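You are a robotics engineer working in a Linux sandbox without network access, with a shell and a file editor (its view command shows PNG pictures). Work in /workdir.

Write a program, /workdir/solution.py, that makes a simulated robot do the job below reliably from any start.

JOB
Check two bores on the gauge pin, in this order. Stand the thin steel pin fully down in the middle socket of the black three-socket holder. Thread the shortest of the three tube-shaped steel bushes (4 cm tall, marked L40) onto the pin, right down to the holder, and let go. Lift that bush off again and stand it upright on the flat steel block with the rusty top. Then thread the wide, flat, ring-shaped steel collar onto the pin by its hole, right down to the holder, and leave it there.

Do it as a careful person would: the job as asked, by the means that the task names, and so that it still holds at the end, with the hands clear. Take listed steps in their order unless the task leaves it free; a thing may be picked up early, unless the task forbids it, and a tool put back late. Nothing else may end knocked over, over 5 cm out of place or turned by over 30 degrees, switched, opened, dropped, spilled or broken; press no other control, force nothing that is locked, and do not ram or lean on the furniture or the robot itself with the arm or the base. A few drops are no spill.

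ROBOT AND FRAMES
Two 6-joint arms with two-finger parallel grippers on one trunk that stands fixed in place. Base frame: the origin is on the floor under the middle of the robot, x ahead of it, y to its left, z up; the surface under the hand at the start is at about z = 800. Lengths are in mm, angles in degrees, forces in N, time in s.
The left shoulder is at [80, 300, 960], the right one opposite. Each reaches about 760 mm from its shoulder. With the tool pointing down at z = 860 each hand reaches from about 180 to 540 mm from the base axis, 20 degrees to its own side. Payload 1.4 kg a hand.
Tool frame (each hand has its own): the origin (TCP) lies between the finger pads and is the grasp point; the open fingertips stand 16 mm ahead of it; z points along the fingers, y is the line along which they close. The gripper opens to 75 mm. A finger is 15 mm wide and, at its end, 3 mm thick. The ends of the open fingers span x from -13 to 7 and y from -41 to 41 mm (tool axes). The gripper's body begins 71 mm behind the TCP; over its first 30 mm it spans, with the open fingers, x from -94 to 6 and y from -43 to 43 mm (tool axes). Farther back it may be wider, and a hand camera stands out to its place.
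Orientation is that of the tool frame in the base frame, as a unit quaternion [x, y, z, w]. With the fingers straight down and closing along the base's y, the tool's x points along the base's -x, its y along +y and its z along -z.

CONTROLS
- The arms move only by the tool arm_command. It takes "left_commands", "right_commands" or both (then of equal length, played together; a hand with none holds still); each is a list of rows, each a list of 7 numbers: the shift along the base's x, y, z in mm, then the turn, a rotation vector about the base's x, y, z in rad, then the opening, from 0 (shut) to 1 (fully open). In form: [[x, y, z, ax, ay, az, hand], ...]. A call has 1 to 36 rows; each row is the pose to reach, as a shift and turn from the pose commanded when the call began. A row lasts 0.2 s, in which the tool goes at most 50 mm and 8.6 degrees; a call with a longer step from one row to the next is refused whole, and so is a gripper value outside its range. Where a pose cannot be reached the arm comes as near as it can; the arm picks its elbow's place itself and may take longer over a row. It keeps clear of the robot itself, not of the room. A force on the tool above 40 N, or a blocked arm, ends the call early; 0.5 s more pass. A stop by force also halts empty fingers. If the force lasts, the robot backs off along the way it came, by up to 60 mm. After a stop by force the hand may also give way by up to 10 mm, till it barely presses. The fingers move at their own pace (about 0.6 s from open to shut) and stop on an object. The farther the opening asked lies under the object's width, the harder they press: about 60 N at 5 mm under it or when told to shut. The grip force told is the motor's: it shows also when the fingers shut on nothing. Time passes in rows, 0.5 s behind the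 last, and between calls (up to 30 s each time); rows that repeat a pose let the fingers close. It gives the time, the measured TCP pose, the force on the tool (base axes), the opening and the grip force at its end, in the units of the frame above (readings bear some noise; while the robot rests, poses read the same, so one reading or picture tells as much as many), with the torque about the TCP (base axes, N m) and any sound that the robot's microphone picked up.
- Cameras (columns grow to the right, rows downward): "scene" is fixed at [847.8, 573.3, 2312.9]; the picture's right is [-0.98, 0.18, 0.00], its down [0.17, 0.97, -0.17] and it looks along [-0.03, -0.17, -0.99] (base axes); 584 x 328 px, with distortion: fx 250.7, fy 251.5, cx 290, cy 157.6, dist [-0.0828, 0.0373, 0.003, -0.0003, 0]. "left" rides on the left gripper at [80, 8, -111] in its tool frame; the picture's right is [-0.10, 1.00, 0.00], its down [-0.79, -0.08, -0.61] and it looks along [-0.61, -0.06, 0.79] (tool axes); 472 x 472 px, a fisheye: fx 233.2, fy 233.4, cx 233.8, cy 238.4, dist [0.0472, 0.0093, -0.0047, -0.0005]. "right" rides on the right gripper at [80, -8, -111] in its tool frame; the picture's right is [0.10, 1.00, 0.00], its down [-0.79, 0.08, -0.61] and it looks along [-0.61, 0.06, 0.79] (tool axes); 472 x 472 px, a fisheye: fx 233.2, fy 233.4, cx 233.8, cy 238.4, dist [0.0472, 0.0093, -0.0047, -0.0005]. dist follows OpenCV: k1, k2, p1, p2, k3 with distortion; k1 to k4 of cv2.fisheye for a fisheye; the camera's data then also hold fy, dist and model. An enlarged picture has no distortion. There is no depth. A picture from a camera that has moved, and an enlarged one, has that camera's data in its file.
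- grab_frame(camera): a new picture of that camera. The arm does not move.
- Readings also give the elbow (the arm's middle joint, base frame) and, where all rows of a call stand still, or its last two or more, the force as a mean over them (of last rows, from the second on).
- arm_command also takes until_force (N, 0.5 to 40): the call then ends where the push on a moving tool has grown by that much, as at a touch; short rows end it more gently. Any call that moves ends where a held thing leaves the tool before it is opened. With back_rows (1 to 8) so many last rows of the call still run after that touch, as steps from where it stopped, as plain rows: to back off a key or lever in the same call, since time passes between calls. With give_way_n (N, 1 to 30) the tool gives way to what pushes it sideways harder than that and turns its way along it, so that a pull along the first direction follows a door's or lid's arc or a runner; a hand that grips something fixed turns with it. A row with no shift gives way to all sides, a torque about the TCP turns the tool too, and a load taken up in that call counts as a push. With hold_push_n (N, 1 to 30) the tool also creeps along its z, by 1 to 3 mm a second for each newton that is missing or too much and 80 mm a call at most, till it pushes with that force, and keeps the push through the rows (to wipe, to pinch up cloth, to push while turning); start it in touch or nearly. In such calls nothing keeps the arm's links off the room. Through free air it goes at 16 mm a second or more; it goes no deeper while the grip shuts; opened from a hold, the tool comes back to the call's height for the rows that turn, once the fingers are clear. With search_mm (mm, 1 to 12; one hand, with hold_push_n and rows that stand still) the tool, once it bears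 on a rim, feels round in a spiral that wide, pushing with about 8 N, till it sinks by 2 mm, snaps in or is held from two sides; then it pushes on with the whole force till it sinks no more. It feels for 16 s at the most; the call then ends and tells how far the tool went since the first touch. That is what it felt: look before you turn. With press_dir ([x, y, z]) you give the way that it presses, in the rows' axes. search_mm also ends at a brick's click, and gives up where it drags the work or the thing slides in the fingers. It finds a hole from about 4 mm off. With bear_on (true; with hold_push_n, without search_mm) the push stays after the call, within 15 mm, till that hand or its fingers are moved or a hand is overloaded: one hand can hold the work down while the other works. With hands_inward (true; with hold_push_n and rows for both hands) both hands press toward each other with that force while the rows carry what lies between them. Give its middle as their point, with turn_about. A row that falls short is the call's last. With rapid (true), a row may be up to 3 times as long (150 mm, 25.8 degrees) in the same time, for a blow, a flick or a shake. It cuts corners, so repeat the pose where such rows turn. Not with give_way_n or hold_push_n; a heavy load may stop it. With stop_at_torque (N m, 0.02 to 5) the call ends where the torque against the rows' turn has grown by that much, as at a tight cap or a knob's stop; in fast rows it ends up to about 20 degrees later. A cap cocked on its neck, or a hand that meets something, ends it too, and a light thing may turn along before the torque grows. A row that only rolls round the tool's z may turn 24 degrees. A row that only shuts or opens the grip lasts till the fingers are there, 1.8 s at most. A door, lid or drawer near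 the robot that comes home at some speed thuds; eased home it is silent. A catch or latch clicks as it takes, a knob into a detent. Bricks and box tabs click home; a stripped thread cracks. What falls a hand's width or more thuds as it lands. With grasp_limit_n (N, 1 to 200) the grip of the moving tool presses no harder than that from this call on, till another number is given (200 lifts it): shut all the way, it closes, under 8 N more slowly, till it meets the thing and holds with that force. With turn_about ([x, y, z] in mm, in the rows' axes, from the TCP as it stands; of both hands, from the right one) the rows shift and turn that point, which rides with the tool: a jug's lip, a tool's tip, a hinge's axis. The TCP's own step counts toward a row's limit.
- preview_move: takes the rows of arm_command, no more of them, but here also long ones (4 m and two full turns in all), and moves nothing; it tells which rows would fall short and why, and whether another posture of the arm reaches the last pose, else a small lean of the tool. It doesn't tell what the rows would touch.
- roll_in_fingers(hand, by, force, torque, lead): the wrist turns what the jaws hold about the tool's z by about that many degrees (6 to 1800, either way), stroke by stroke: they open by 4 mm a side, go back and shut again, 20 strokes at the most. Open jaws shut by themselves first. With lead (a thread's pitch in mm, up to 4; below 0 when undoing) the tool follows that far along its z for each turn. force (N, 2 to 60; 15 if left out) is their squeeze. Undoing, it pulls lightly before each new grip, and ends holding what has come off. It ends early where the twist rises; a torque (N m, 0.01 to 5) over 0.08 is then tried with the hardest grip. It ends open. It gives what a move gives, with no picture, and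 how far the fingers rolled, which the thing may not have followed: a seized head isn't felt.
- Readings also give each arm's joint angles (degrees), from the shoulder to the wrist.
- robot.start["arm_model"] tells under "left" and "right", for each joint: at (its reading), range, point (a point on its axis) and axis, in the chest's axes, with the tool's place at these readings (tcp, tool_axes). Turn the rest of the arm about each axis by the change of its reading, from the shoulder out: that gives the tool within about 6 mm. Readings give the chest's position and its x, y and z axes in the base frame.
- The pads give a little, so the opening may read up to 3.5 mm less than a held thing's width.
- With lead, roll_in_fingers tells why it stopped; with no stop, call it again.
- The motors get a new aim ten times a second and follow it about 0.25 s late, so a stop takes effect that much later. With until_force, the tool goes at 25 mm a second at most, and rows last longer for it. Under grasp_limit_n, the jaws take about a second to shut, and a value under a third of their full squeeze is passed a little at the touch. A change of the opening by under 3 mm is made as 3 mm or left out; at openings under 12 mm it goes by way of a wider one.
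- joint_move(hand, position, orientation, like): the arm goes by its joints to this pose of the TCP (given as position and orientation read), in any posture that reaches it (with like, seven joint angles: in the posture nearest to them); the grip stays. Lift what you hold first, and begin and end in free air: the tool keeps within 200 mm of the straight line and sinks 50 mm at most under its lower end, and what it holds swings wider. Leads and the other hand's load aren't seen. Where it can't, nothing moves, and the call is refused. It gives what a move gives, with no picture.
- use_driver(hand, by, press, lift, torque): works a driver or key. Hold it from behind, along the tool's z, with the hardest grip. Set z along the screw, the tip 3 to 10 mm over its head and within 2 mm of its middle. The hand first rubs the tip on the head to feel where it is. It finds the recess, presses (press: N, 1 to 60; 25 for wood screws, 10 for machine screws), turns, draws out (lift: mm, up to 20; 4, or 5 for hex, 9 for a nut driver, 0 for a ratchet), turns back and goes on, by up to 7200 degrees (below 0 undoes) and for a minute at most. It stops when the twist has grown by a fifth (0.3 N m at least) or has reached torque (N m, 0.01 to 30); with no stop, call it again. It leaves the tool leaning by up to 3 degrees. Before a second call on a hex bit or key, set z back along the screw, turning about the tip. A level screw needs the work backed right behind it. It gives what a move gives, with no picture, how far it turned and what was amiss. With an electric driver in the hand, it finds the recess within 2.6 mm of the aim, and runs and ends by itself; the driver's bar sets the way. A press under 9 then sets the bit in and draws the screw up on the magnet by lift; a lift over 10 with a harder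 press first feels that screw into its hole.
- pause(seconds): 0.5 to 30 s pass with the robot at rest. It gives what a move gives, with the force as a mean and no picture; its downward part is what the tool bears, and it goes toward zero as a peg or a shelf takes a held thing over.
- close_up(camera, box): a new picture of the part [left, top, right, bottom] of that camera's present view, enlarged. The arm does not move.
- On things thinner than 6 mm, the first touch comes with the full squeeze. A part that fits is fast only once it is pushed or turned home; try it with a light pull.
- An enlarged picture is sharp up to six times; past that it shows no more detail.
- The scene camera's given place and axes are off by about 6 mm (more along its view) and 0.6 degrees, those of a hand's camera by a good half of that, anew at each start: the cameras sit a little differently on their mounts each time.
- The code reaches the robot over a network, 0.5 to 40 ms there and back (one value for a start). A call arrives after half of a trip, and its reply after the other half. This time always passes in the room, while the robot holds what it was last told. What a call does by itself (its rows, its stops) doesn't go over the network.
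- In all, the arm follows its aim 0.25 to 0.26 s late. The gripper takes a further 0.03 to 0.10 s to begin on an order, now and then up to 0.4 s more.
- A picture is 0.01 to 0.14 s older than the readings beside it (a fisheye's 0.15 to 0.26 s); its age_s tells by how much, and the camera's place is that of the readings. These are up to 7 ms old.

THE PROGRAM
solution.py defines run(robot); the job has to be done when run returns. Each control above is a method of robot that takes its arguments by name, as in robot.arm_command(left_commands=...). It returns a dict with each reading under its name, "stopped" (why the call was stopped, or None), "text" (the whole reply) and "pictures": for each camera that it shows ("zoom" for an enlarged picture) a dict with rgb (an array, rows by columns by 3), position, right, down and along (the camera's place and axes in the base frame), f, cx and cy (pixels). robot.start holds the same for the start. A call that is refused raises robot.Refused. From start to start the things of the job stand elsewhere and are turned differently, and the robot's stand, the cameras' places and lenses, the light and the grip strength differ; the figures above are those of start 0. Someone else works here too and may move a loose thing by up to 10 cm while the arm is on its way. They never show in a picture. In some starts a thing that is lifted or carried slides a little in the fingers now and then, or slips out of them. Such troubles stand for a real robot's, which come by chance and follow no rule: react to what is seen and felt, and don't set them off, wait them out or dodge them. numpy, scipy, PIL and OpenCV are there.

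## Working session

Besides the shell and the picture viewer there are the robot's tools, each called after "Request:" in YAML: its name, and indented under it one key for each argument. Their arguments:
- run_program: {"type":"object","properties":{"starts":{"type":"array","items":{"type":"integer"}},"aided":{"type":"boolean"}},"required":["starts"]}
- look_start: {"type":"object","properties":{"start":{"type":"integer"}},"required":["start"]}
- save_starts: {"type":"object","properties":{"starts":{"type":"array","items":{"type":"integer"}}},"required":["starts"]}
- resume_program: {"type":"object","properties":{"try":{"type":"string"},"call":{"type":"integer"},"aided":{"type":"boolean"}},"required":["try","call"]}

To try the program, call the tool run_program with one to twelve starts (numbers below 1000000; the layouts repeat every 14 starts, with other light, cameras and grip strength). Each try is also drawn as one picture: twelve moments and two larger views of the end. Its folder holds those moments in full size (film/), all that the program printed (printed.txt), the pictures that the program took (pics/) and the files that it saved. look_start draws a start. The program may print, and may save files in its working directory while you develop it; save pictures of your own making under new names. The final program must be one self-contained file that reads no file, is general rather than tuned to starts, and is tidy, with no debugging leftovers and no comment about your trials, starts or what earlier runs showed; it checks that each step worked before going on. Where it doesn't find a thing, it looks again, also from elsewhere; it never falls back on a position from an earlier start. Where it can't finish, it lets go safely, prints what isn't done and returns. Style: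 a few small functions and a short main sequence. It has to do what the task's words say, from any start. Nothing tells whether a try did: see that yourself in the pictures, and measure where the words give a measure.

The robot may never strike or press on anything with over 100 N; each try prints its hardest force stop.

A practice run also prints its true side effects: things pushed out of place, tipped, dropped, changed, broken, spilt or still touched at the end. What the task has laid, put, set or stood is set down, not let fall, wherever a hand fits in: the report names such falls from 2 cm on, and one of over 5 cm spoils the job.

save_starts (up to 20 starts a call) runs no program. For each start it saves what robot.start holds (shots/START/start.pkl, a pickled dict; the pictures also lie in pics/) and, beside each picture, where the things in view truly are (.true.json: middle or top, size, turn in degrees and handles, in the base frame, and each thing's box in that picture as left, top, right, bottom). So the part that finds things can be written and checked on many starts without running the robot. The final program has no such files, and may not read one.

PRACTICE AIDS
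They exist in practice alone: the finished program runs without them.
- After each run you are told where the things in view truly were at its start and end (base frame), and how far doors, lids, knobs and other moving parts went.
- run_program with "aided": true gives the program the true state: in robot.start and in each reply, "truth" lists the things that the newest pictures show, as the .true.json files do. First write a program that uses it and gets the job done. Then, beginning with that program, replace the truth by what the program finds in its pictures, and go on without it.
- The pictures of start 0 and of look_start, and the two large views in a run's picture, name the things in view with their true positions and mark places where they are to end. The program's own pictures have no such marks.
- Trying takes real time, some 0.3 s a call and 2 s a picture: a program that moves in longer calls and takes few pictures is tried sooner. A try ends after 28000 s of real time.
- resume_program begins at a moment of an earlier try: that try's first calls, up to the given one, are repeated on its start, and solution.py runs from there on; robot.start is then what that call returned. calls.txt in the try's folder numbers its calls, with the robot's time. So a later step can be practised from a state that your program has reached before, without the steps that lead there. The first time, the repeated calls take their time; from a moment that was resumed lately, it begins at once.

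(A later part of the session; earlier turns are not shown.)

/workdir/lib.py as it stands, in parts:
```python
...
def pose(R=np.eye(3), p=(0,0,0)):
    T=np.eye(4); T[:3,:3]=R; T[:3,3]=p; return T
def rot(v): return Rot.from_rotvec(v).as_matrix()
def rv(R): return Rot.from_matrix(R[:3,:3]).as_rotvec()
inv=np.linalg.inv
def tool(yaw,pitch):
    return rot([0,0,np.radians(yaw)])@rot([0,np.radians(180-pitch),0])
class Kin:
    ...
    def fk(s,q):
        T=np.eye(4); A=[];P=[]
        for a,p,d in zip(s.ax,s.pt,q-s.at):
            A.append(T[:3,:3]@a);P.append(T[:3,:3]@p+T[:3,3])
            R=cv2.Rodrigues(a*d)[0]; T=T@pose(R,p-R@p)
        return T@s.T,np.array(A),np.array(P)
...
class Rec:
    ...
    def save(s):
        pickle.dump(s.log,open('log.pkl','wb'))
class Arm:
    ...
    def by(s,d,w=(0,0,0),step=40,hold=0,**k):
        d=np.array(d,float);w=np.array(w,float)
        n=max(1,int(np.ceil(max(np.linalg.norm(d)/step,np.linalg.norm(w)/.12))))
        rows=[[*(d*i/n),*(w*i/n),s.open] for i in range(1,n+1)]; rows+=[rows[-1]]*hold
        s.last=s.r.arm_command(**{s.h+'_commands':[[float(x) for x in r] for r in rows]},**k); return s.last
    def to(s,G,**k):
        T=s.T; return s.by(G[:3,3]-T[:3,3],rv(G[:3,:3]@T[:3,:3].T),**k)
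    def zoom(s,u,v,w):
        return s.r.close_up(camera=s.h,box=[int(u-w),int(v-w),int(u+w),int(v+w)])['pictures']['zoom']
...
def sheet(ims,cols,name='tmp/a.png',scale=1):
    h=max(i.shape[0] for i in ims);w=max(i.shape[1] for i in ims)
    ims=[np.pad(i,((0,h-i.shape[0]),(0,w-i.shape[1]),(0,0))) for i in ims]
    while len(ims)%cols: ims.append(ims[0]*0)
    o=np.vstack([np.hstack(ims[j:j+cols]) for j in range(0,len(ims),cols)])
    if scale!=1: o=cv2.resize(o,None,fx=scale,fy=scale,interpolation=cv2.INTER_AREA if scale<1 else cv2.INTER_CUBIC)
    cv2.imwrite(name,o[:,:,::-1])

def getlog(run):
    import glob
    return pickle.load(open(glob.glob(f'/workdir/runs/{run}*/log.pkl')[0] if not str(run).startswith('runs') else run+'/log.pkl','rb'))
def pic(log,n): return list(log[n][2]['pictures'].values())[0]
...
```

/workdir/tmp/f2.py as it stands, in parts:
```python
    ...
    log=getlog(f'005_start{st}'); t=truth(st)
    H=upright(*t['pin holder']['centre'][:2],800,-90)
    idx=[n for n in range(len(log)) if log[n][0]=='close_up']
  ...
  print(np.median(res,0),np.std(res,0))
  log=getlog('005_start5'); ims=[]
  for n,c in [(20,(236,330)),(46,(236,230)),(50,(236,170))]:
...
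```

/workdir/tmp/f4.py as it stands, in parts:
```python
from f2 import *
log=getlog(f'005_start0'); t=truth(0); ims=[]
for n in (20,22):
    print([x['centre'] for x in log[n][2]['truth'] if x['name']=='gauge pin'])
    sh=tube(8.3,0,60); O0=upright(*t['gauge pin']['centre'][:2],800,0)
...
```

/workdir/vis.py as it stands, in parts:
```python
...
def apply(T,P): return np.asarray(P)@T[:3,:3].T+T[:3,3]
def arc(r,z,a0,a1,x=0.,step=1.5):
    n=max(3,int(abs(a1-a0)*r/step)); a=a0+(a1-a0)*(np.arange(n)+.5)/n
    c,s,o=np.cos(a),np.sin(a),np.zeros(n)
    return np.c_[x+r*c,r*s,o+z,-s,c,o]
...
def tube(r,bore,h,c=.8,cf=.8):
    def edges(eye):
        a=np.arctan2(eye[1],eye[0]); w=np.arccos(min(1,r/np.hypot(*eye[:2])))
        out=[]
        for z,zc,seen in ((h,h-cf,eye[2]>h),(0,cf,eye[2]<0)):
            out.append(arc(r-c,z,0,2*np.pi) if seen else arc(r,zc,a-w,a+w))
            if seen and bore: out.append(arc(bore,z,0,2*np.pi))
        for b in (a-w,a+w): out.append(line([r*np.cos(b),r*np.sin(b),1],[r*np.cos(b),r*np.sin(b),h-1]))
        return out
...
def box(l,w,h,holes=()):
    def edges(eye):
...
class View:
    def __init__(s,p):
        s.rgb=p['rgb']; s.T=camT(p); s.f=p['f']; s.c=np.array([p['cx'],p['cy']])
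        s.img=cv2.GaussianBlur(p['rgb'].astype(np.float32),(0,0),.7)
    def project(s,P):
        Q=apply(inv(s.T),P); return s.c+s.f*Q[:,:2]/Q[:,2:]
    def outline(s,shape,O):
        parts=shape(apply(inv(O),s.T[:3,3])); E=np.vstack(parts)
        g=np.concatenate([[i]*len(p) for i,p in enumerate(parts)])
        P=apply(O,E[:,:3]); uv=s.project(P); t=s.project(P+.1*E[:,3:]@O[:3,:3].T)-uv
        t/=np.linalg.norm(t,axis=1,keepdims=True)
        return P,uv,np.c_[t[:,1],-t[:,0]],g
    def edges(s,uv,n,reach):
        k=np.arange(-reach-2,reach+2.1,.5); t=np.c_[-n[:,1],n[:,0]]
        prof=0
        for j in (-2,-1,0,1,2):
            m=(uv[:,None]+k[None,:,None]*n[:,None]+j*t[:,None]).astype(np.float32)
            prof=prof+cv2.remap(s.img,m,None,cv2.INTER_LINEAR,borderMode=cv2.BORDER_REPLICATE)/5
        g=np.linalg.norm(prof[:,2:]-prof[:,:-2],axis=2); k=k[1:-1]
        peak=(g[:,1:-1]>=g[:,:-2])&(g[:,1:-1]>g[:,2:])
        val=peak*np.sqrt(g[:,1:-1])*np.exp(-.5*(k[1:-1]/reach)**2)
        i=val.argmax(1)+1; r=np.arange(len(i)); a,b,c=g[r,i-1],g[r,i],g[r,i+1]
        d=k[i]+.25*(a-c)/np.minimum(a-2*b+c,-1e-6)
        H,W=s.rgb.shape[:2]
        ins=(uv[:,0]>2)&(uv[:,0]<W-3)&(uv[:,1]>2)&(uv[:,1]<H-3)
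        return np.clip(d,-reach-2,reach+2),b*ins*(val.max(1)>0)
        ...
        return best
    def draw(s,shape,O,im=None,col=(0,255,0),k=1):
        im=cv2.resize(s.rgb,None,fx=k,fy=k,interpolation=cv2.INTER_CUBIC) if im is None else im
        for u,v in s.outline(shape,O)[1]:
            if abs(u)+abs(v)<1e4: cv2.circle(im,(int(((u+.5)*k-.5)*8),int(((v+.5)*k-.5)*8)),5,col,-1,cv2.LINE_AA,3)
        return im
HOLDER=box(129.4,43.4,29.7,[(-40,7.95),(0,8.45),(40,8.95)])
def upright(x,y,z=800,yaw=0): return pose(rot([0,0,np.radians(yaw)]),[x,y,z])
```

View /workdir/tmp/a.png

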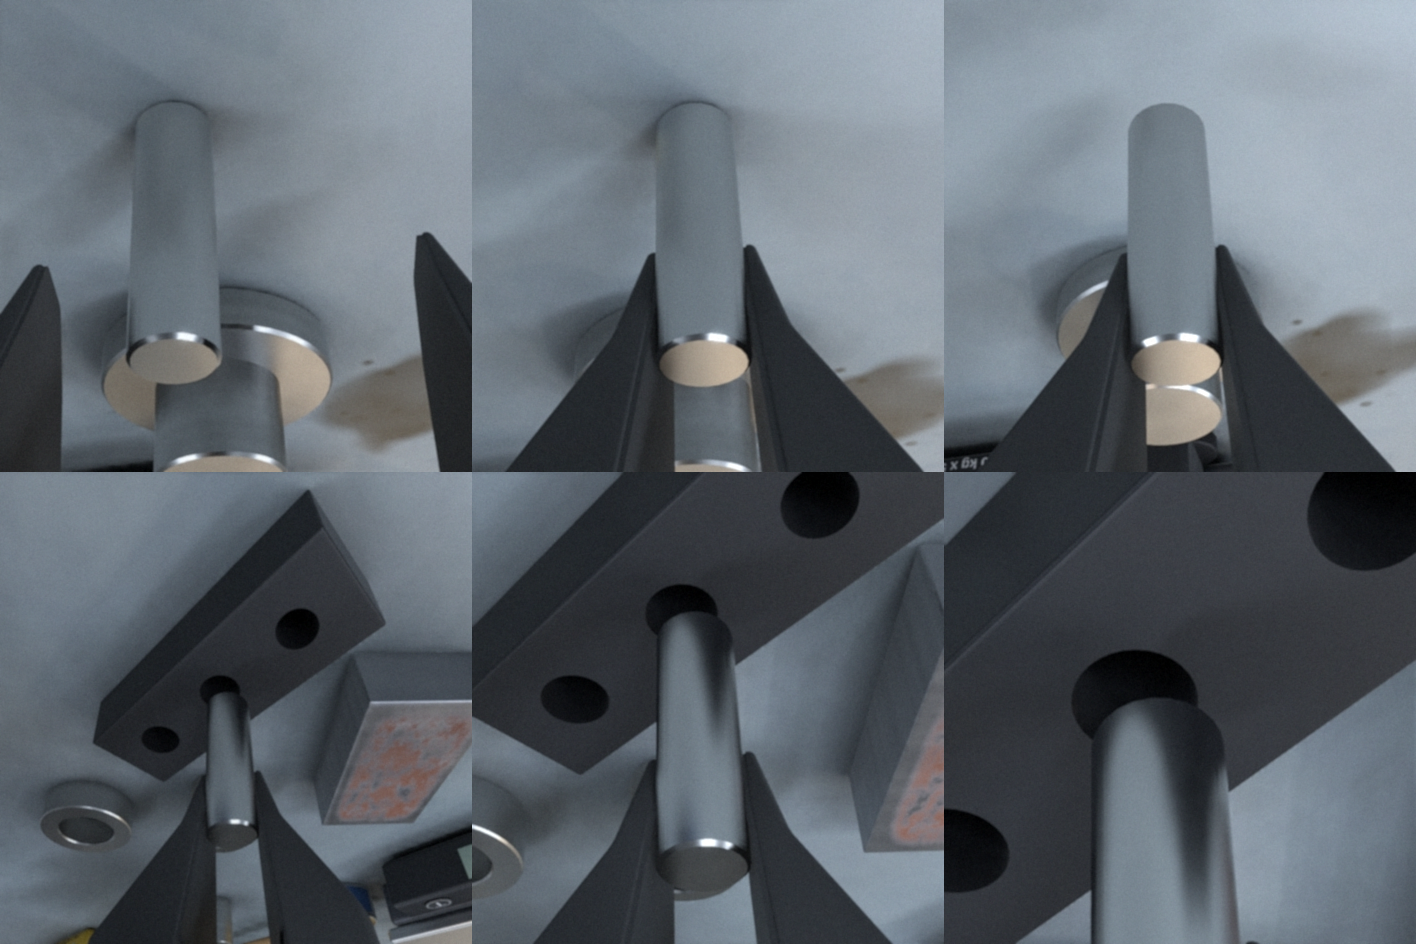

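```bash
cd /workdir; python3 - <<'EOF'
s=open('vis.py').read()
a=s.index('    def edges(s,uv'); b=s.index('    def draw')
s=s[:a]+'''    def profiles(s,uv,n,g,reach):
        k=np.arange(-reach-4,reach+4.1,.5); t=np.c_[-n[:,1],n[:,0]]; prof=0
        for j in (-3,-2,-1,0,1,2,3):
            m=(uv[:,None]+k[None,:,None]*n[:,None]+j*t[:,None]).astype(np.float32)
            prof=prof+cv2.remap(s.img,m,None,cv2.INTER_LINEAR,borderMode=cv2.BORDER_REPLICATE)/7
        fine=np.linalg.norm(prof[:,10:-6]-prof[:,6:-10],axis=2)/2
        wide=np.linalg.norm(prof[:,16:]-prof[:,:-16],axis=2)/8
        return k[8:-8],fine,np.maximum(fine-wide,0)
    def peaks(s,uv,n,g,reach):
        k,fine,sharp=s.profiles(uv,n,g,reach)
        a,b,c=fine[:,:-2],fine[:,1:-1],fine[:,2:]
        d=k[1:-1]+np.clip(.25*(a-c)/np.minimum(a-2*b+c,-1e-6),-.25,.25)
        st=sharp[:,1:-1]*((b>=a)&(b>c))
        H,W=s.rgb.shape[:2]
        ins=(uv[:,0]>3)&(uv[:,0]<W-4)&(uv[:,1]>3)&(uv[:,1]<H-4)
        return d,ins[:,None]*st**2/(st**2+s.noise**2)
    def fit(s,shape,O,sig=(30,30,30,.1,.1,.1),sigmas=(1,.7,.5,.35,.25,.2),O0=None):
        O0=O.copy() if O0 is None else O0; Wp=np.diag(1/np.square(sig))
        px=s.f/apply(inv(s.T),O[:3,3])[2]
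        for sg in sigmas:
            sg=max(.7,sg*px)
            P,uv,n,g=s.outline(shape,O); d,st=s.peaks(uv,n,g,np.ceil(3*sg+1))
            J=np.array([((s.project(P+.01*(np.eye(3)[i] if i<3 else np.cross(np.eye(3)[i-3],P-O[:3,3])*.01))-uv)*n).sum(1)/(.01 if i<3 else .0001) for i in range(6)]).T
            x0=np.r_[O[:3,3]-O0[:3,3],rv(O[:3,:3]@O0[:3,:3].T)]; x=np.zeros(6)
            for it in range(6):
                w=st*np.exp(-.5*((d-(J@x)[:,None])/sg)**2); q=w.max(1); w=w**2; w/=w.sum(1,keepdims=True)+.1
                wt=w.sum(1)/sg**2/4
                A=J.T@(J*wt[:,None])+Wp; x=np.linalg.solve(A,J.T@(w*d).sum(1)/sg**2/4-Wp@x0)
            O=pose(rot(x[3:])@O[:3,:3],O[:3,3]+x[:3])
        s.res=(q,g,uv)
        return O,q.mean(),np.linalg.inv(A)
    def field(s,k):
        im=cv2.resize(s.rgb.astype(np.float32),None,fx=k,fy=k,interpolation=cv2.INTER_AREA)
        def grad(sg):
            b=cv2.GaussianBlur(im,(0,0),sg); return [cv2.Sobel(b,-1,*d)/8 for d in ((1,0),(0,1))]
        gx,gy=grad(.8); m=(gx*gx+gy*gy).sum(2)+1e-6
        sharp=np.maximum(np.sqrt(m)-np.sqrt(sum(g*g for g in grad(2.5)).sum(2)),0)**2
        w=sharp/(sharp+np.median(m)+.1)/m
        return np.dstack([(gx*gx-gy*gy).sum(2)*w,2*(gx*gy).sum(2)*w])
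    def seek(s,shape,O,spread,depths=np.exp(np.arange(-.15,.16,.03)),res=1.5):
        eye=s.T[:3,3]; dist=np.linalg.norm(O[:3,3]-eye); k=min(1,res*dist/s.f); F=s.field(k)
        m=int(spread*s.f*k); out=[]
        F=np.pad(F,((m+600,m+600),(m+600,m+600),(0,0)))
        for dd in depths:
            Q=pose(O[:3,:3],eye+(O[:3,3]-eye)*dd); P,uv,n,g=s.outline(shape,Q); S=0
            for (u,v),(a,b) in zip(np.clip(np.round((uv+.5)*k-.5).astype(int)+600,0,1500),n):
                S=S+F[v:v+2*m+1,u:u+2*m+1]@np.float32([a*a-b*b,2*a*b])
            j,i=np.unravel_index(S.argmax(),S.shape)
            c=P.mean(0); to=s.project(c[None])[0]+np.array([i-m,j-m])/k
            a=(c-eye)/np.linalg.norm(c-eye); b=s.T[:3,:3]@np.r_[(to-s.c)/s.f,1]; b/=np.linalg.norm(b)
            R=rot(np.cross(a,b)); out.append((S.max()/len(P),pose(R,eye-R@eye)@Q))
        return sorted(out,key=lambda x:-x[0])
    def find(s,shape,O,spread,sig):
        fits=[s.fit(shape,Q,sig) for sc,Q in s.seek(shape,O,spread)[:5]]
        return max(fits,key=lambda f:f[1])
'''+s[b:]
s=s.replace("(0,0),.7)\n","(0,0),.7)\n        s.noise=1.5*np.median(np.linalg.norm(np.diff(cv2.blur(s.img,(1,7)),axis=1),axis=2))+.3\n")
s=s.replace("""            out.append(arc(r-c,z,0,2*np.pi) if seen else arc(r,zc,a-w,a+w))
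""","""            out.append(arc(r,zc,a-w,a+w))
            if seen: out.append(arc(r-c,z,0,2*np.pi))
""")
s+="PIN=tube(8.3,0,60); BUSH=tube(20,13.3,40); COLLAR=tube(30,18.8,22); BLOCK=box(99.4,59.4,34.7)\n"
open('vis.py','w').write(s)
EOF
cat > tmp/f5.py <<'EOF'
import sys; sys.path.insert(0,'/workdir')
from vis import *
import time
ims=[]
for run,st,ns in [('005_start0',0,(20,22)),('005_start5',5,(20,22)),('006_start5',5,(98,101,103,105,108,109))]:
  log=getlog(run)
  for n in ns:
    c=[x['centre'] for x in log[n][2]['truth'] if x['name']=='gauge pin'][0]
    r=[l[2] for l in log[:n] if l[0]=='arm_command'][-1]
    T=pose(Rot.from_quat(r['left_orientation']).as_matrix(),r['left_position'])
    O0=upright(c[0],c[1],c[2]-30,0); t0=time.time()
    v=View(pic(log,n)); O,q,C=v.find(PIN,O0,.2,(20,20,20,.06,.06,.01))
    I=inv(T)@O
    print(n,f'{q:.2f} noise {v.noise:.2f}',O[:3,3]-O0[:3,3],np.degrees(O[:3,2][:2]),'in hand',I[:3,3],np.degrees(I[:2,2]),np.sqrt(np.diag(C))*[1,1,1,57,57,57],round(time.time()-t0,2))
    ims+= [v.draw(PIN,O)[:,86:386]]
sheet(ims,5,'/workdir/tmp/a.png')
EOF
cd tmp; python3 f5.py
```

```text
20 0.68 noise 1.25 [  7.14 -14.33   3.33] [-3.38  2.12] in hand [ -3.71 -11.57  92.58] [-15.53   0.9 ] [0.51 0.27 0.58 0.2  0.33 0.57] 0.12
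22 0.53 noise 1.26 [ 26.73 -21.66   5.32] [-7.14  1.11] in hand [  4.77 -10.47  85.92] [-30.32  -1.3 ] [0.65 0.34 0.32 0.29 0.45 0.57] 0.1
20 0.81 noise 1.52 [ 1.21  1.47 -0.19] [ 0.06 -0.28] in hand [ 8.69  5.21 92.61] [-19.27  -0.42] [0.42 0.12 0.54 0.13 0.3  0.57] 0.12
22 0.81 noise 1.60 [ 0.97  2.87 -0.65] [ 0.22 -0.89] in hand [36.47  2.99 71.33] [-36.94  -0.81] [0.38 0.12 0.28 0.16 0.43 0.57] 0.11
98 0.82 noise 1.55 [ 4.22 11.89  0.07] [ 0.16 -0.55] in hand [25.92 14.14 93.18] [-19.68   0.3 ] [0.39 0.1  0.58 0.13 0.27 0.57] 0.11
101 0.76 noise 1.51 [-0.22  2.98 -1.77] [ 0.36 -0.29] in hand [ 18.95 -10.06  42.55] [-18.01   0.72] [0.3  0.13 0.35 0.15 0.28 0.57] 0.11
103 0.76 noise 1.47 [ 1.83  3.14 -0.39] [-0.44 -0.59] in hand [18.26  0.56 41.5 ] [-17.31   0.13] [0.31 0.11 0.35 0.13 0.29 0.57] 0.11
105 0.79 noise 1.48 [0.47 2.75 0.83] [ 1.22 -0.86] in hand [18.3   0.34 40.59] [-17.16   0.09] [0.29 0.1  0.36 0.13 0.3  0.57] 0.11
108 0.57 noise 1.69 [ 3.29 -0.17  0.23] [-0.36 -0.08] in hand [18.28  0.61 41.84] [-17.88   0.25] [0.37 0.33 0.56 0.33 0.36 0.57] 0.11
109 0.66 noise 1.66 [3.05 0.15 0.8 ] [-0.7   0.12] in hand [18.47  0.71 41.18] [-17.51   0.18] [0.25 0.24 0.39 0.23 0.26 0.57] 0.1
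```

View /workdir/tmp/a.png

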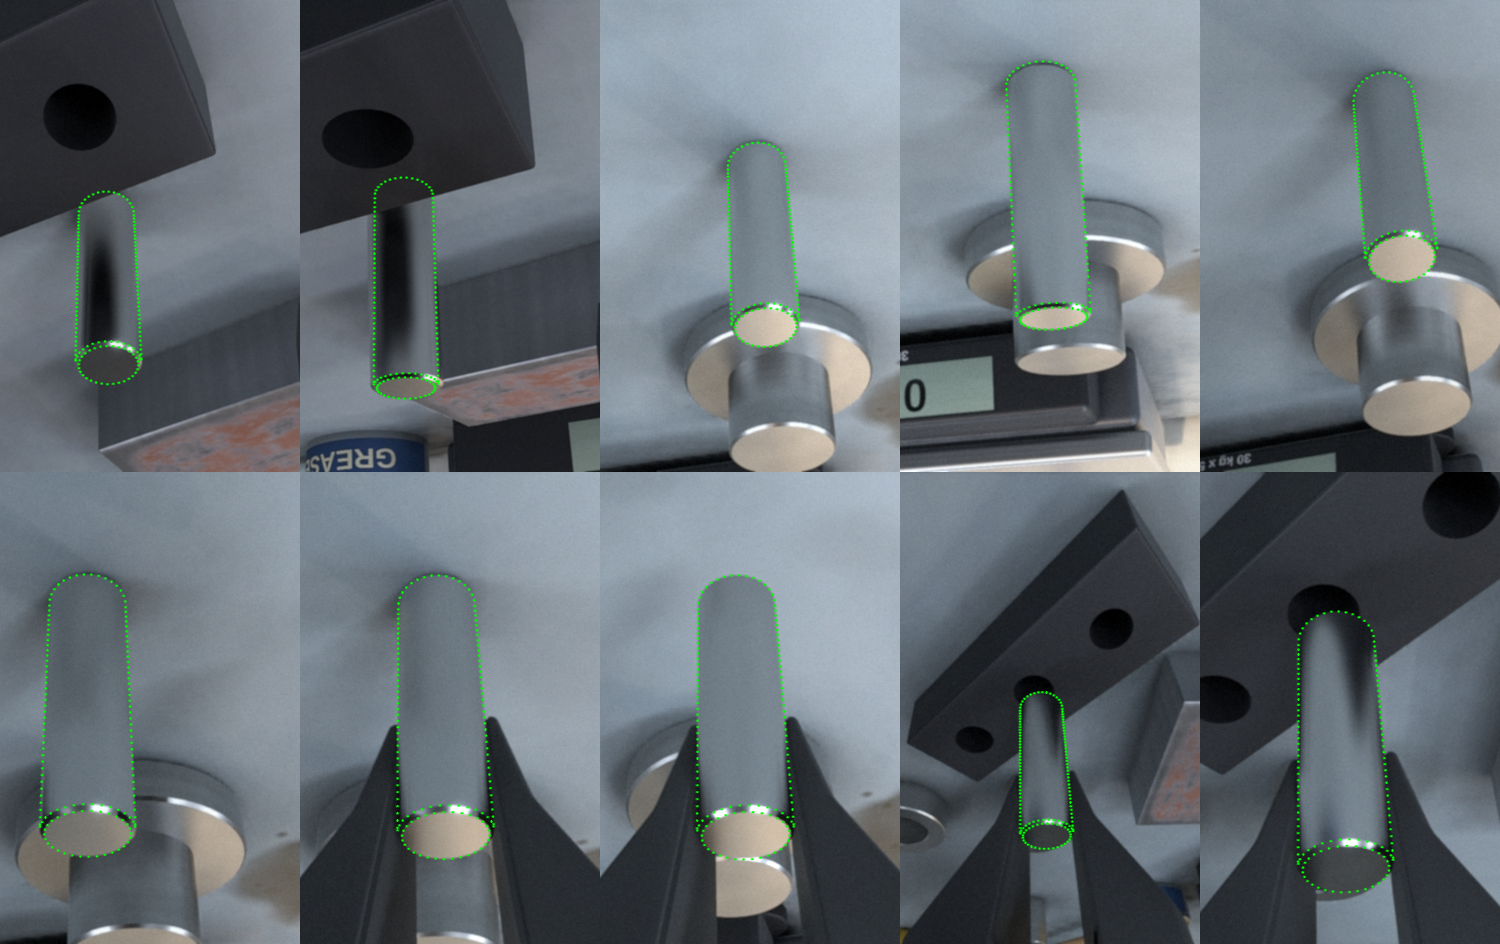

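```bash
cd /workdir; cat > solution.py <<'EOF'
import sys; sys.path.insert(0,'/workdir')
from vis import *
def run(robot):
    R=Rec(robot); R.start=robot.pause(seconds=.5); A=Arm(R,'left'); A.open=0
    def pin(): return [(x['centre'],x['tilt']) for x in A.last['truth'] if x['name'] in('gauge pin','pin holder')]
    H=upright(380,46,800,-90); P=upright(381,51,843)
    I=inv(A.T)@P
    for i in range(4):
        v=View(A.zoom(236,180,85)); H,q,C=v.find(HOLDER,H,.1,(20,20,20,.06,.06,.06)); P,q2,C=v.find(PIN,A.T@I,.05,(20,20,20,.06,.06,.01))
        I=inv(A.T)@P; D=inv(H)@P
        print(round(q,2),round(q2,2),D[:3,3],np.degrees(D[:2,2]),pin())
        if i==3: break
        Rr=rot(np.cross(P[:3,2],H[:3,2])); G=pose(Rr@P[:3,:3],apply(H,[0,0,36]))@inv(I)
        A.to(G)
    dn=-H[:3,2]
    r=A.by(dn*12,step=2,until_force=6); print(r['stopped'],r['left_position'],r['left_force'],pin())
    A.zoom(236,180,85)
    r=A.by([0,0,0],hold=3,hold_push_n=10,search_mm=5,press_dir=list(dn)); print(r['text'][:900],pin())
    A.zoom(236,180,85)
    r=A.by([0,0,0],hold=10,hold_push_n=12,press_dir=list(dn)); print(r['stopped'],r['left_position'],r['left_force'],r['clock'],pin())
    A.zoom(236,180,85)
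    A.open=.5; r=A.by([0,0,0],hold=3); print(r['stopped'],r['left_position'],r['left_force'],pin())
    A.zoom(236,180,85)
    R.save()
EOF
```

```text
(no output)
```

Request:
resume_program:
  try: "runs/006_start5"
  call: 110
  aided: true

```text
start 5: the program ran to its end; ended at 107 s after 16 calls; force stops 0; side effects: pin holder is still touched; pin is still touched; picture: runs/007_start5/film.png
truly, at the start (base frame, mm): gauge pin middle [471.0, 229.0, 830.0], turned 108.0 degrees; middle pin socket top [380.0, 46.0, 806.0], turned -90.0 degrees; steel bush middle [456.0, -27.0, 820.0], turned 50.0 degrees; front middle pallet nest top [1423.0, 815.0, 820.0], turned -90.0 degrees; flat steel block middle [483.0, 77.0, 817.0], turned -44.0 degrees; steel collar middle [404.0, -105.0, 811.0], turned 5.0 degrees; steel bush middle [565.0, -259.0, 830.0], turned -84.0 degrees; flanged stub middle [565.0, 216.0, 822.0], turned -90.0 degrees; field meter middle [600.0, -389.0, 821.0], turned -90.0 degrees; steel bush middle [600.0, -179.0, 825.0], turned -92.0 degrees; pin holder middle [380.0, 46.0, 815.0], turned -90.0 degrees; wire brush middle [690.0, -274.0, 820.0], turned -88.0 degrees; demagnetiser switch middle [739.0, -394.0, 836.0], turned to -22.0 degrees (shut -22.0, open 22.0); tare key middle [653.0, 34.0, 850.0], slid to -0.0 (shut 0.0, open 2.0); grease tin middle [690.0, -79.0, 817.0], turned -90.0 degrees; parts scale middle [783.0, 106.0, 834.0], turned -90.0 degrees
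truly, at the end (base frame, mm): gauge pin middle [383.0, 48.0, 859.0], turned 84.0 degrees; middle pin socket top [383.0, 44.0, 806.0], turned -90.0 degrees; steel bush middle [456.0, -27.0, 820.0], turned 50.0 degrees; front middle pallet nest top [1423.0, 815.0, 820.0], turned -90.0 degrees; flat steel block middle [483.0, 77.0, 817.0], turned -44.0 degrees; steel collar middle [404.0, -105.0, 811.0], turned 5.0 degrees; pin holder middle [383.0, 44.0, 815.0], turned -90.0 degrees; steel bush middle [565.0, -259.0, 830.0], turned -84.0 degrees; field meter middle [600.0, -389.0, 821.0], turned -90.0 degrees; steel bush middle [600.0, -179.0, 825.0], turned -92.0 degrees; flanged stub middle [565.0, 216.0, 822.0], turned -90.0 degrees; tare key middle [653.0, 34.0, 850.0], slid to -0.0 (shut 0.0, open 2.0); wire brush middle [690.0, -274.0, 820.0], turned -88.0 degrees; grease tin middle [690.0, -79.0, 817.0], turned -90.0 degrees; demagnetiser switch middle [739.0, -394.0, 836.0], turned to -22.0 degrees (shut -22.0, open 22.0); parts scale middle [783.0, 106.0, 834.0], turned -90.0 degrees
truly, parts that move: demagnetiser switch turns from -22 (shut) to 22 (open) degrees: -22 at the start, -22 to -22 on the way, -22 at the end; tare key slides from 0 (shut) to 2 (open) mm: -0 at the start, -0 to -0 on the way, -0 at the end
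0.74 0.64 [-4.96 -1.69 43.4 ] [-0.85 -1.24] [([379.0, 51.0, 873.0], 1), ([380.0, 46.0, 815.0], 0)]
0.71 0.5 [ 4.69  8.76 33.43] [-1.1 -3.7] [([382.0, 45.0, 865.0], 0), ([380.0, 46.0, 815.0], 0)]
0.72 0.54 [-1.29 -5.67 39.41] [1.1  2.38] [([376.0, 45.0, 869.0], 3), ([380.0, 46.0, 815.0], 0)]
0.72 0.62 [ 2.21 -2.18 35.65] [-0.01  1.1 ] [([379.0, 43.0, 861.0], 2), ([380.0, 46.0, 815.0], 0)]
stopped in row 4 (left hand): the force on the tool changed by as much as was asked; the commanded pose now lies on the row's line, as far along as the tool got [385.7, 41.9, 876.1] [6.7, -5.8, 1.8] [([379.0, 44.0, 860.0], 2), ([380.0, 46.0, 815.0], 0)]
clock: 102.8
left_position: [386.5, 38.4, 874.6]
left_orientation: [0.334, 0.92, -0.066, 0.193]
left_force: [0.7, 2.5, 11.7]
left_mean force: [1.08, -0.66, 8.87]
left_torque: [0.08, 0.14, -0.1]
left_gripper_width: 15.8
left_finger_force: 52.0
left_joint angles: [38.8, 23.9, 0.0, 100.5, 32.0, 90.0, -1.0]
left_elbow: [158.8, 220.0, 1201.0]
right_position: [396.3, -299.7, 884.2]
right_orientation: [-0.004, 1.0, -0.003, -0.001]
right_force: [-0.5, -0.3, 0.5]
right_mean force: [0.03, 0.06, -0.01]
right_torque: [0.03, 0.01, 0.01]
right_gripper_width: 75.0
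right_finger_force: 0.0
right_joint angles: [0.3, 26.8, 0.0, 93.4, 59.9, 90.4, -0.2]
right_elbow: [199.1, -299.1, 1195.9]
left joints allow a turn about the tool's z of: [120.0, -120.0]
the left tool went since the first touch: [2.7, -2.0, 0.5]
chest position: [0.0, -0.1, 960.0]
chest axes: [[1.0, 0.0, 0.0002], [0.0, 1.0, 0.0], [-0.0002, 0.0, [([382.0, 41.0, 860.0], 1), ([383.0, 44.0, 815.0], 0)]
None [387.1, 37.3, 874.2] [1.5, 1.1, 12.8] 105.5 [([383.0, 41.0, 860.0], 0), ([383.0, 44.0, 815.0], 0)]
None [371.8, 48.0, 846.1] [2.1, 1.3, 3.1] [([383.0, 48.0, 859.0], 13), ([383.0, 44.0, 815.0], 0)]
```

```bash
cd /workdir; cat > tmp/k1.py <<'EOF'
import sys; sys.path.insert(0,'/workdir')
from vis import *
for run,h in (('006_start5','left'),('005_start0','left'),('005_start0','right'),('005_start5','right')):
    log=getlog(run); s=log[0][2]; K=Kin(s,h)
    C=pose(Rot.from_quat(s[h+'_orientation']).as_matrix(),s[h+'_position']); X=[];Y=[];E=[]
    for n,k,r in log:
        if n!='arm_command' or h+'_commands' not in k: continue
        row=np.array(k[h+'_commands'][-1]); C=pose(rot(row[3:6])@C[:3,:3],C[:3,3]+row[:3])
        if row[6]<.5: break
        q=np.radians(r[h+'_joint angles'])[[0,1,3,4,5,6]]
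        T=pose(Rot.from_quat(r[h+'_orientation']).as_matrix(),r[h+'_position'])
        F,A,P=K.fk(q); J=np.vstack([np.cross(A,F[:3,3]-P).T/1000,A.T])
        dq=np.linalg.solve(J,np.r_[(C[:3,3]-T[:3,3])/1000,rv(C[:3,:3]@T[:3,:3].T)])
        X.append(dq);Y.append(J.T@np.r_[r[h+'_force'],r[h+'_torque']]);E.append(F[:3,3]-T[:3,3])
    X=np.array(X);Y=np.array(Y); print(run,h,len(X),'fk err',np.abs(E).max(0))
    for j in range(6):
        a=np.polyfit(X[:,j],Y[:,j],1); print('  ',j,a,'corr',np.corrcoef(X[:,j],Y[:,j])[0,1].round(2),'dq deg',np.degrees(np.percentile(X[:,j],[3,50,97])),'tau',np.percentile(Y[:,j],[3,50,97]))
EOF
python3 tmp/k1.py
```

```text
006_start5 left 98 fk err [0.68 0.68 0.69]
   0 [-54.91   0.01] corr -0.56 dq deg [-0.26 -0.01  0.26] tau [-0.43  0.04  0.48]
   1 [15.59  0.13] corr 0.26 dq deg [-0.91 -0.15  0.75] tau [-0.83  0.2   0.97]
   2 [-121.01    0.25] corr -0.82 dq deg [-0.73  0.04  0.74] tau [-1.78  0.24  2.12]
   3 [88.35  0.29] corr 0.51 dq deg [-0.7  -0.07  0.31] tau [-1.17  0.1   1.48]
   4 [ 0.84 -0.02] corr 0.02 dq deg [-0.1   0.11  0.5 ] tau [-0.22 -0.    0.18]
   5 [-10.03  -0.02] corr -0.7 dq deg [-0.51 -0.22  0.26] tau [-0.09  0.01  0.1 ]
005_start0 left 15 fk err [0.54 0.54 0.94]
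   0 [-14.96  -0.04] corr -0.32 dq deg [-0.44  0.1   0.35] tau [-0.47 -0.02  0.23]
   1 [36.78  0.35] corr 0.55 dq deg [-0.94 -0.14  0.7 ] tau [-0.65  0.35  1.78]
   2 [-136.02    0.02] corr -0.8 dq deg [-1.09 -0.32  0.65] tau [-2.11  0.75  3.13]
   3 [93.22  0.17] corr 0.69 dq deg [-0.88  0.07  0.64] tau [-1.41  0.18  2.31]
   4 [ 6.68 -0.02] corr 0.25 dq deg [-0.16  0.15  0.51] tau [-0.17 -0.    0.16]
   5 [-8.43  0.02] corr -0.71 dq deg [-0.47  0.07  0.69] tau [-0.15  0.02  0.12]
005_start0 right 15 fk err [0.53 0.62 0.75]
   0 [0.64 0.09] corr 0.03 dq deg [-0.25  0.14  1.48] tau [-0.23  0.1   0.49]
   1 [-0.93  0.23] corr -0.29 dq deg [-0.51  0.77 36.28] tau [-0.79 -0.09  1.44]
   2 [-0.03 -0.03] corr -0.01 dq deg [-74.45  -3.59   0.16] tau [-2.47  0.08  2.43]
   3 [ 0.66 -0.12] corr 0.12 dq deg [-0.29  3.51 39.23] tau [-1.95 -0.16  2.38]
   4 [-0.47 -0.04] corr -0.07 dq deg [-2.33  0.5   1.24] tau [-0.24 -0.05  0.15]
   5 [0.47 0.02] corr 0.39 dq deg [-6.32  0.64  1.63] tau [-0.05  0.    0.11]
005_start5 right 15 fk err [0.52 0.8  0.4 ]
   0 [-47.59  -0.04] corr -0.56 dq deg [-0.37 -0.17  0.22] tau [-0.3  -0.07  0.57]
   1 [7.68 0.22] corr 0.18 dq deg [-0.95 -0.46  0.85] tau [-0.57  0.23  0.98]
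   2 [-90.66  -0.1 ] corr -0.69 dq deg [-0.84 -0.17  0.71] tau [-1.83 -0.06  1.7 ]
   3 [84.68 -0.03] corr 0.65 dq deg [-0.66  0.05  0.65] tau [-1.43  0.    1.21]
   4 [ 1.57 -0.04] corr 0.07 dq deg [-0.64  0.    0.42] tau [-0.34  0.    0.11]
   5 [-20.26  -0.01] corr -0.8 dq deg [-0.4  -0.07  0.25] tau [-0.13  0.03  0.18]
```

```bash
cd /workdir; cat > solution.py <<'EOF'
import sys; sys.path.insert(0,'/workdir')
from vis import *
def run(robot):
    R=Rec(robot); A=Arm(R,'left'); A.open=0
    for xy,pitch in (([380,330],0),([420,330],25),([520,380],40)):
        G=pose(tool(5,pitch),[*xy,835]); A.to(G); A.to(G)
        for k in range(12): A.by([0,0,-4])
        for d in ([-4,0,0],[-4,0,0],[4,0,0],[4,0,0],[4,0,0],[4,0,0],[-4,0,0],[-4,0,0],[0,4,0],[0,4,0],[0,-4,0],[0,-4,0],[0,-4,0],[0,-4,0],[0,8,0]): A.by(d)
        for k in range(12): A.by([0,0,4])
        A.by([0,0,30])
    R.save()
EOF
```

```text
(no output)
```

Request:
run_program:
  starts: [4]

```text
start 4: the program ran to its end; ended at 92 s after 126 calls; force stops 0; side effects: none; picture: runs/008_start4/film.png
truly, at the start (base frame, mm): gauge pin middle [390.0, 141.0, 830.0], turned 141.0 degrees; middle pin socket top [358.0, 20.0, 806.0], turned -90.0 degrees; steel bush middle [410.0, -190.0, 820.0], turned 115.0 degrees; front middle pallet nest top [1473.0, 865.0, 820.0], turned -90.0 degrees; flat steel block middle [540.0, 28.0, 817.0], turned 112.0 degrees; steel collar middle [362.0, -95.0, 811.0], turned 103.0 degrees; steel bush middle [543.0, -285.0, 830.0], turned -84.0 degrees; flanged stub middle [543.0, 190.0, 822.0], turned -90.0 degrees; steel bush middle [578.0, -205.0, 825.0], turned -92.0 degrees; field meter middle [578.0, -415.0, 821.0], turned -90.0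 degrees; wire brush middle [668.0, -300.0, 820.0], turned -88.0 degrees; pin holder middle [358.0, 20.0, 815.0], turned -90.0 degrees; grease tin middle [668.0, -105.0, 817.0], turned -90.0 degrees; tare key middle [631.0, 8.0, 850.0], slid to -0.0 (shut 0.0, open 2.0); demagnetiser switch middle [789.0, -344.0, 836.0], turned to -22.0 degrees (shut -22.0, open 22.0); height gauge middle [590.0, -670.0, 1047.0], turned -90.0 degrees
truly, at the end (base frame, mm): gauge pin middle [390.0, 141.0, 830.0], turned 141.0 degrees; middle pin socket top [358.0, 20.0, 806.0], turned -90.0 degrees; steel bush middle [410.0, -190.0, 820.0], turned 115.0 degrees; front middle pallet nest top [1473.0, 865.0, 820.0], turned -90.0 degrees; flat steel block middle [540.0, 28.0, 817.0], turned 112.0 degrees; steel collar middle [362.0, -95.0, 811.0], turned 103.0 degrees; steel bush middle [543.0, -285.0, 830.0], turned -84.0 degrees; flanged stub middle [543.0, 190.0, 822.0], turned -90.0 degrees; steel bush middle [578.0, -205.0, 825.0], turned -92.0 degrees; field meter middle [578.0, -415.0, 821.0], turned -90.0 degrees; wire brush middle [668.0, -300.0, 820.0], turned -88.0 degrees; pin holder middle [358.0, 20.0, 815.0], turned -90.0 degrees; grease tin middle [668.0, -105.0, 817.0], turned -90.0 degrees; tare key middle [631.0, 8.0, 850.0], slid to -0.0 (shut 0.0, open 2.0); parts scale middle [761.0, 80.0, 834.0], turned -90.0 degrees; demagnetiser switch middle [789.0, -344.0, 836.0], turned to -22.0 degrees (shut -22.0, open 22.0)
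truly, parts that move: tare key slides from 0 (shut) to 2 (open) mm: -0 at the start, -0 to -0 on the way, -0 at the end; demagnetiser switch turns from -22 (shut) to 22 (open) degrees: -22 at the start, -22 to -22 on the way, -22 at the end
```

```bash
cd /workdir; cat > tmp/k2.py <<'EOF'
import sys; sys.path.insert(0,'/workdir')
from vis import *
log=getlog('008_start4'); h='left'; s=log[0][2]; K=Kin(s,h)
C=pose(Rot.from_quat(s[h+'_orientation']).as_matrix(),s[h+'_position']); X=[];Y=[]
for i,(n,k,r) in enumerate(log):
    if n!='arm_command': continue
    row=np.array(k[h+'_commands'][-1]); C=pose(rot(row[3:6])@C[:3,:3],C[:3,3]+row[:3])
    q=np.radians(r[h+'_joint angles'])[[0,1,3,4,5,6]]
    T=pose(Rot.from_quat(r[h+'_orientation']).as_matrix(),r[h+'_position'])
    F,A,P=K.fk(q); J=np.vstack([np.cross(A,F[:3,3]-P).T/1000,A.T])
    e=np.r_[(C[:3,3]-T[:3,3])/1000,rv(C[:3,:3]@T[:3,:3].T)]; dq=np.linalg.solve(J,e)
    tau=J.T@np.r_[r[h+'_force'],r[h+'_torque']]; X.append(dq);Y.append(tau)
    if 43<i<85 or r['stopped']: print(i,T[:3,3],'e',e[:3]*1000,np.degrees(e[3:]),'F',r[h+'_force'],r[h+'_torque'],'dq',np.degrees(dq),r['stopped'] or '')
X=np.array(X);Y=np.array(Y)
for j in range(6): print(j,np.polyfit(X[:,j],Y[:,j],1),np.corrcoef(X[:,j],Y[:,j])[0,1].round(2))
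EOF
python3 tmp/k2.py
```

```text
44 [419.1 329.3 835.1] e [ 1.2 -0.6  2.7] [ 0.19 -0.49  0.26] F [-0.9, 0.5, -0.7] [-0.04, -0.03, 0.03] dq [ 0.22 -0.46  0.02 -0.07  0.35  0.38] 
45 [419.6 329.7 834.3] e [ 0.7 -1.  -0.5] [ 0.2  -0.15  0.16] F [2.6, 1.3, -0.2] [-0.04, 0.02, 0.0] dq [ 0.3   0.07  0.09 -0.34  0.37  0.33] 
46 [420.8 329.2 833.2] e [-0.5 -0.5 -3.4] [0.15 0.43 0.27] F [-0.3, 0.7, 2.2] [-0.03, 0.07, 0.01] dq [ 0.2   0.61 -0.   -0.19  0.38  0.34] 
47 [421.8 329.9 829.6] e [-1.5 -1.2 -3.8] [0.17 0.68 0.15] F [0.4, 0.9, 1.5] [0.0, 0.05, -0.02] dq [0.32 0.62 0.01 0.03 0.41 0.32] 
48 [421.1 330.  826.1] e [-0.8 -1.3 -4.3] [0.28 0.68 0.18] F [-1.2, 0.0, 3.3] [-0.02, 0.08, 0.03] dq [ 0.41  0.82 -0.12 -0.05  0.56  0.37] 
49 [422.  329.6 821.8] e [-1.7 -0.9 -4. ] [0.18 0.54 0.16] F [2.8, -0.5, 0.9] [0.0, 0.05, -0.02] dq [ 0.26  0.55  0.21 -0.24  0.38  0.28] 
50 [422.8 328.9 817.7] e [-2.5 -0.2 -3.9] [0.29 0.55 0.18] F [-1.2, -0.2, 1.5] [0.03, 0.05, -0.03] dq [ 0.19  0.41  0.38 -0.27  0.46  0.18] 
51 [422.9 328.8 814.5] e [-2.6 -0.1 -4.7] [0.28 0.68 0.18] F [2.4, 1.7, 2.0] [-0.02, 0.08, -0.07] dq [ 0.17  0.6   0.3  -0.25  0.45  0.16] 
52 [422.9 328.9 814.2] e [-2.6 -0.2 -8.4] [0.28 0.68 0.18] F [-0.5, 0.8, 4.9] [-0.01, 0.07, -0.07] dq [ 0.19  1.15  0.61 -1.1   0.46  0.18] 
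53 [422.9 329.2 814. ] e [ -2.6  -0.5 -12.2] [0.28 0.79 0.18] F [-1.6, 0.8, 8.6] [-0.05, -0.01, -0.04] dq [ 0.24  1.78  0.79 -1.81  0.49  0.23] 
54 [422.9 329.1 813.8] e [ -2.6  -0.4 -16. ] [0.27 0.91 0.18] F [-2.6, 0.2, 13.2] [-0.01, 0.07, -0.04] dq [ 0.23  2.41  0.98 -2.51  0.49  0.21] 
55 [423.  329.2 813.5] e [ -2.7  -0.5 -19.7] [0.27 0.91 0.18] F [-3.9, 0.4, 16.5] [-0.05, 0.0, 0.01] dq [ 0.24  2.96  1.3  -3.38  0.5   0.23] 
56 [422.9 329.3 813.2] e [ -2.6  -0.6 -23.4] [0.24 1.02 0.29] F [-6.0, 0.4, 19.4] [-0.02, 0.0, 0.02] dq [ 0.26  3.6   1.44 -4.05  0.54  0.35] 
57 [422.4 329.6 813.2] e [ -6.1  -0.9 -23.4] [0.09 1.96 0.26] F [-4.2, 0.3, 18.9] [-0.02, 0.13, -0.02] dq [ 0.23  3.54  1.25 -2.85  0.45  0.32] 
58 [422.4 329.1 813.2] e [-10.1  -0.4 -23.4] [0.06 2.68 0.26] F [-3.5, 0.0, 17.0] [-0.02, 0.09, -0.02] dq [ 0.1   3.23  1.43 -2.    0.42  0.18] 
59 [422.5 329.1 813.1] e [ -6.2  -0.4 -23.3] [0.06 2.57 0.26] F [-9.8, 0.9, 16.9] [0.0, -0.1, -0.05] dq [ 0.15  3.85  0.56 -1.87  0.44  0.23] 
60 [422.9 329.  813.2] e [ -2.6  -0.3 -23.4] [0.01 1.73 0.13] F [-10.4, 0.8, 18.8] [-0.03, -0.08, -0.04] dq [ 0.11  4.05  0.6  -2.92  0.24  0.14] 
61 [422.9 329.  813.2] e [  1.4  -0.3 -23.4] [0.16 0.9  0.15] F [-12.2, 0.3, 18.2] [-0.04, -0.05, -0.06] dq [ 0.21  4.25  0.54 -3.91  0.37  0.22] 
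62 [423.3 329.1 813.2] e [  5.   -0.4 -23.4] [0.19 0.09 0.15] F [-12.1, 0.0, 19.9] [-0.04, -0.03, -0.05] dq [ 0.26  4.38  0.55 -4.85  0.36  0.28] 
63 [423.2 329.  813.3] e [  1.1  -0.3 -23.5] [0.19 0.21 0.15] F [-5.1, 0.7, 19.2] [-0.07, 0.17, -0.02] dq [ 0.19  3.77  1.43 -5.01  0.33  0.22] 
64 [422.9 329.4 813.4] e [ -2.6  -0.7 -23.6] [0.16 0.79 0.15] F [-4.7, -1.1, 17.9] [-0.01, 0.14, -0.01] dq [ 0.22  3.49  1.72 -4.43  0.37  0.23] 
65 [422.7 331.1 813.3] e [ -2.4   1.6 -23.5] [ 0.43  0.91 -0.02] F [-5.2, -1.2, 18.5] [0.0, 0.17, 0.09] dq [-0.05  3.6   1.5  -4.22  0.43 -0.29] 
66 [422.5 331.8 813.4] e [ -2.2   4.9 -23.6] [1.1  0.94 0.13] F [-6.2, -1.5, 17.6] [-0.02, 0.12, 0.1] dq [-0.26  3.68  1.41 -4.23  1.01 -0.64] 
67 [422.8 330.5 813.2] e [ -2.5   2.2 -23.4] [1.18 1.06 0.27] F [-5.3, -0.2, 18.6] [-0.08, 0.14, -0.04] dq [ 0.26  3.61  1.41 -4.08  1.38 -0.09] 
68 [422.8 329.3 813.1] e [ -2.5  -0.6 -23.3] [0.49 1.05 0.23] F [-8.1, 1.3, 17.7] [-0.06, 0.0, -0.13] dq [ 0.39  3.61  1.4  -4.    0.79  0.29] 
69 [422.9 328.7 813.3] e [ -2.6  -4.  -23.5] [-0.29  0.99  0.05] F [-4.9, 1.8, 17.8] [-0.05, 0.12, -0.07] dq [ 0.56  3.58  1.5  -4.06  0.08  0.64] 
70 [423.1 327.6 813.3] e [ -2.8  -6.9 -23.5] [-1.16  0.98 -0.26] F [-6.9, 1.9, 18.4] [-0.06, -0.01, -0.11] dq [ 0.58  3.53  1.53 -3.99 -0.84  0.77] 
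71 [422.8 330.  813.4] e [ -2.5  -1.3 -23.6] [-0.75  1.   -0.52] F [-9.6, -1.2, 16.8] [0.04, 0.01, 0.07] dq [-0.21  3.67  1.38 -4.   -0.93 -0.35] 
72 [422.8 330.1 813.6] e [ -2.5  -1.4 -19.8] [-0.64  1.   -0.5 ] F [-7.6, -0.9, 15.5] [0.1, -0.08, 0.08] dq [-0.13  3.09  1.08 -3.13 -0.78 -0.31] 
73 [422.8 330.  813.9] e [ -2.5  -1.3 -16.1] [-0.64  1.   -0.5 ] F [-6.2, -0.3, 10.0] [0.08, -0.04, 0.07] dq [-0.15  2.53  0.79 -2.27 -0.79 -0.33] 
74 [422.7 330.  814. ] e [ -2.4  -1.3 -12.2] [-0.64  1.   -0.5 ] F [-4.8, -0.6, 8.0] [0.05, -0.05, 0.05] dq [-0.15  1.96  0.44 -1.35 -0.79 -0.33] 
75 [422.7 329.9 814.3] e [-2.4 -1.2 -8.5] [-0.64  1.   -0.5 ] F [-4.1, -0.7, 5.5] [0.07, -0.06, 0.05] dq [-0.16  1.41  0.13 -0.5  -0.79 -0.34] 
76 [422.6 329.9 814.5] e [-2.3 -1.2 -4.7] [-0.52  0.87 -0.47] F [-5.0, -1.4, 0.3] [0.1, -0.05, 0.05] dq [-0.1   0.78 -0.04  0.17 -0.66 -0.31] 
77 [420.7 329.5 814.5] e [-0.4 -0.8 -0.7] [-0.5   0.29 -0.47] F [-2.5, -0.2, -0.3] [0.07, -0.1, 0.04] dq [-0.16  0.2  -0.19  0.31 -0.7  -0.36] 
78 [418.8 329.6 814.9] e [ 1.5 -0.9  2.9] [-0.24 -0.4  -0.42] F [-1.5, -0.6, -1.2] [0.07, -0.05, 0.04] dq [-0.   -0.39 -0.17  0.19 -0.43 -0.27] 
79 [417.  329.4 815.1] e [ 3.3 -0.7  6.7] [-0.14 -0.87 -0.28] F [1.2, -1.0, -3.0] [0.07, -0.07, 0.01] dq [ 0.04 -0.9  -0.42  0.47 -0.29 -0.14] 
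80 [417.4 329.1 820.1] e [ 2.9 -0.4  5.7] [-0.14 -0.87 -0.28] F [-0.5, 0.4, -2.3] [0.02, -0.05, 0.01] dq [-0.02 -0.8  -0.26  0.21 -0.31 -0.19] 
81 [416.8 328.5 824.9] e [3.5 0.2 4.9] [-0.14 -0.87 -0.28] F [0.7, -0.1, -3.3] [0.07, -0.08, 0.0] dq [-0.12 -0.56 -0.37  0.07 -0.35 -0.28] 
82 [416.1 328.5 827.9] e [4.2 0.2 5.9] [-0.14 -0.87 -0.28] F [-0.5, -0.7, -1.3] [0.04, -0.06, 0.0] dq [-0.11 -0.56 -0.65  0.35 -0.35 -0.27] 
83 [417.1 329.  832.2] e [ 3.2 -0.3  5.6] [-0.14 -0.87 -0.28] F [0.3, -0.9, -2.7] [0.05, -0.04, 0.01] dq [-0.03 -0.69 -0.38  0.21 -0.32 -0.2 ] 
84 [418.3 329.9 864.9] e [ 2.  -1.2  2.9] [-0.15 -0.64 -0.28] F [-0.7, -1.3, -2.7] [0.04, -0.07, 0.07] dq [ 0.11 -0.37 -0.11 -0.15 -0.25 -0.07] 
0 [-47.02   0.01] -0.59
1 [-80.79  -0.03] -0.97
2 [-76.1    0.13] -0.87
3 [-6.6   0.05] -0.43
4 [-1.82  0.02] -0.13
5 [-9.82 -0.  ] -0.69
```

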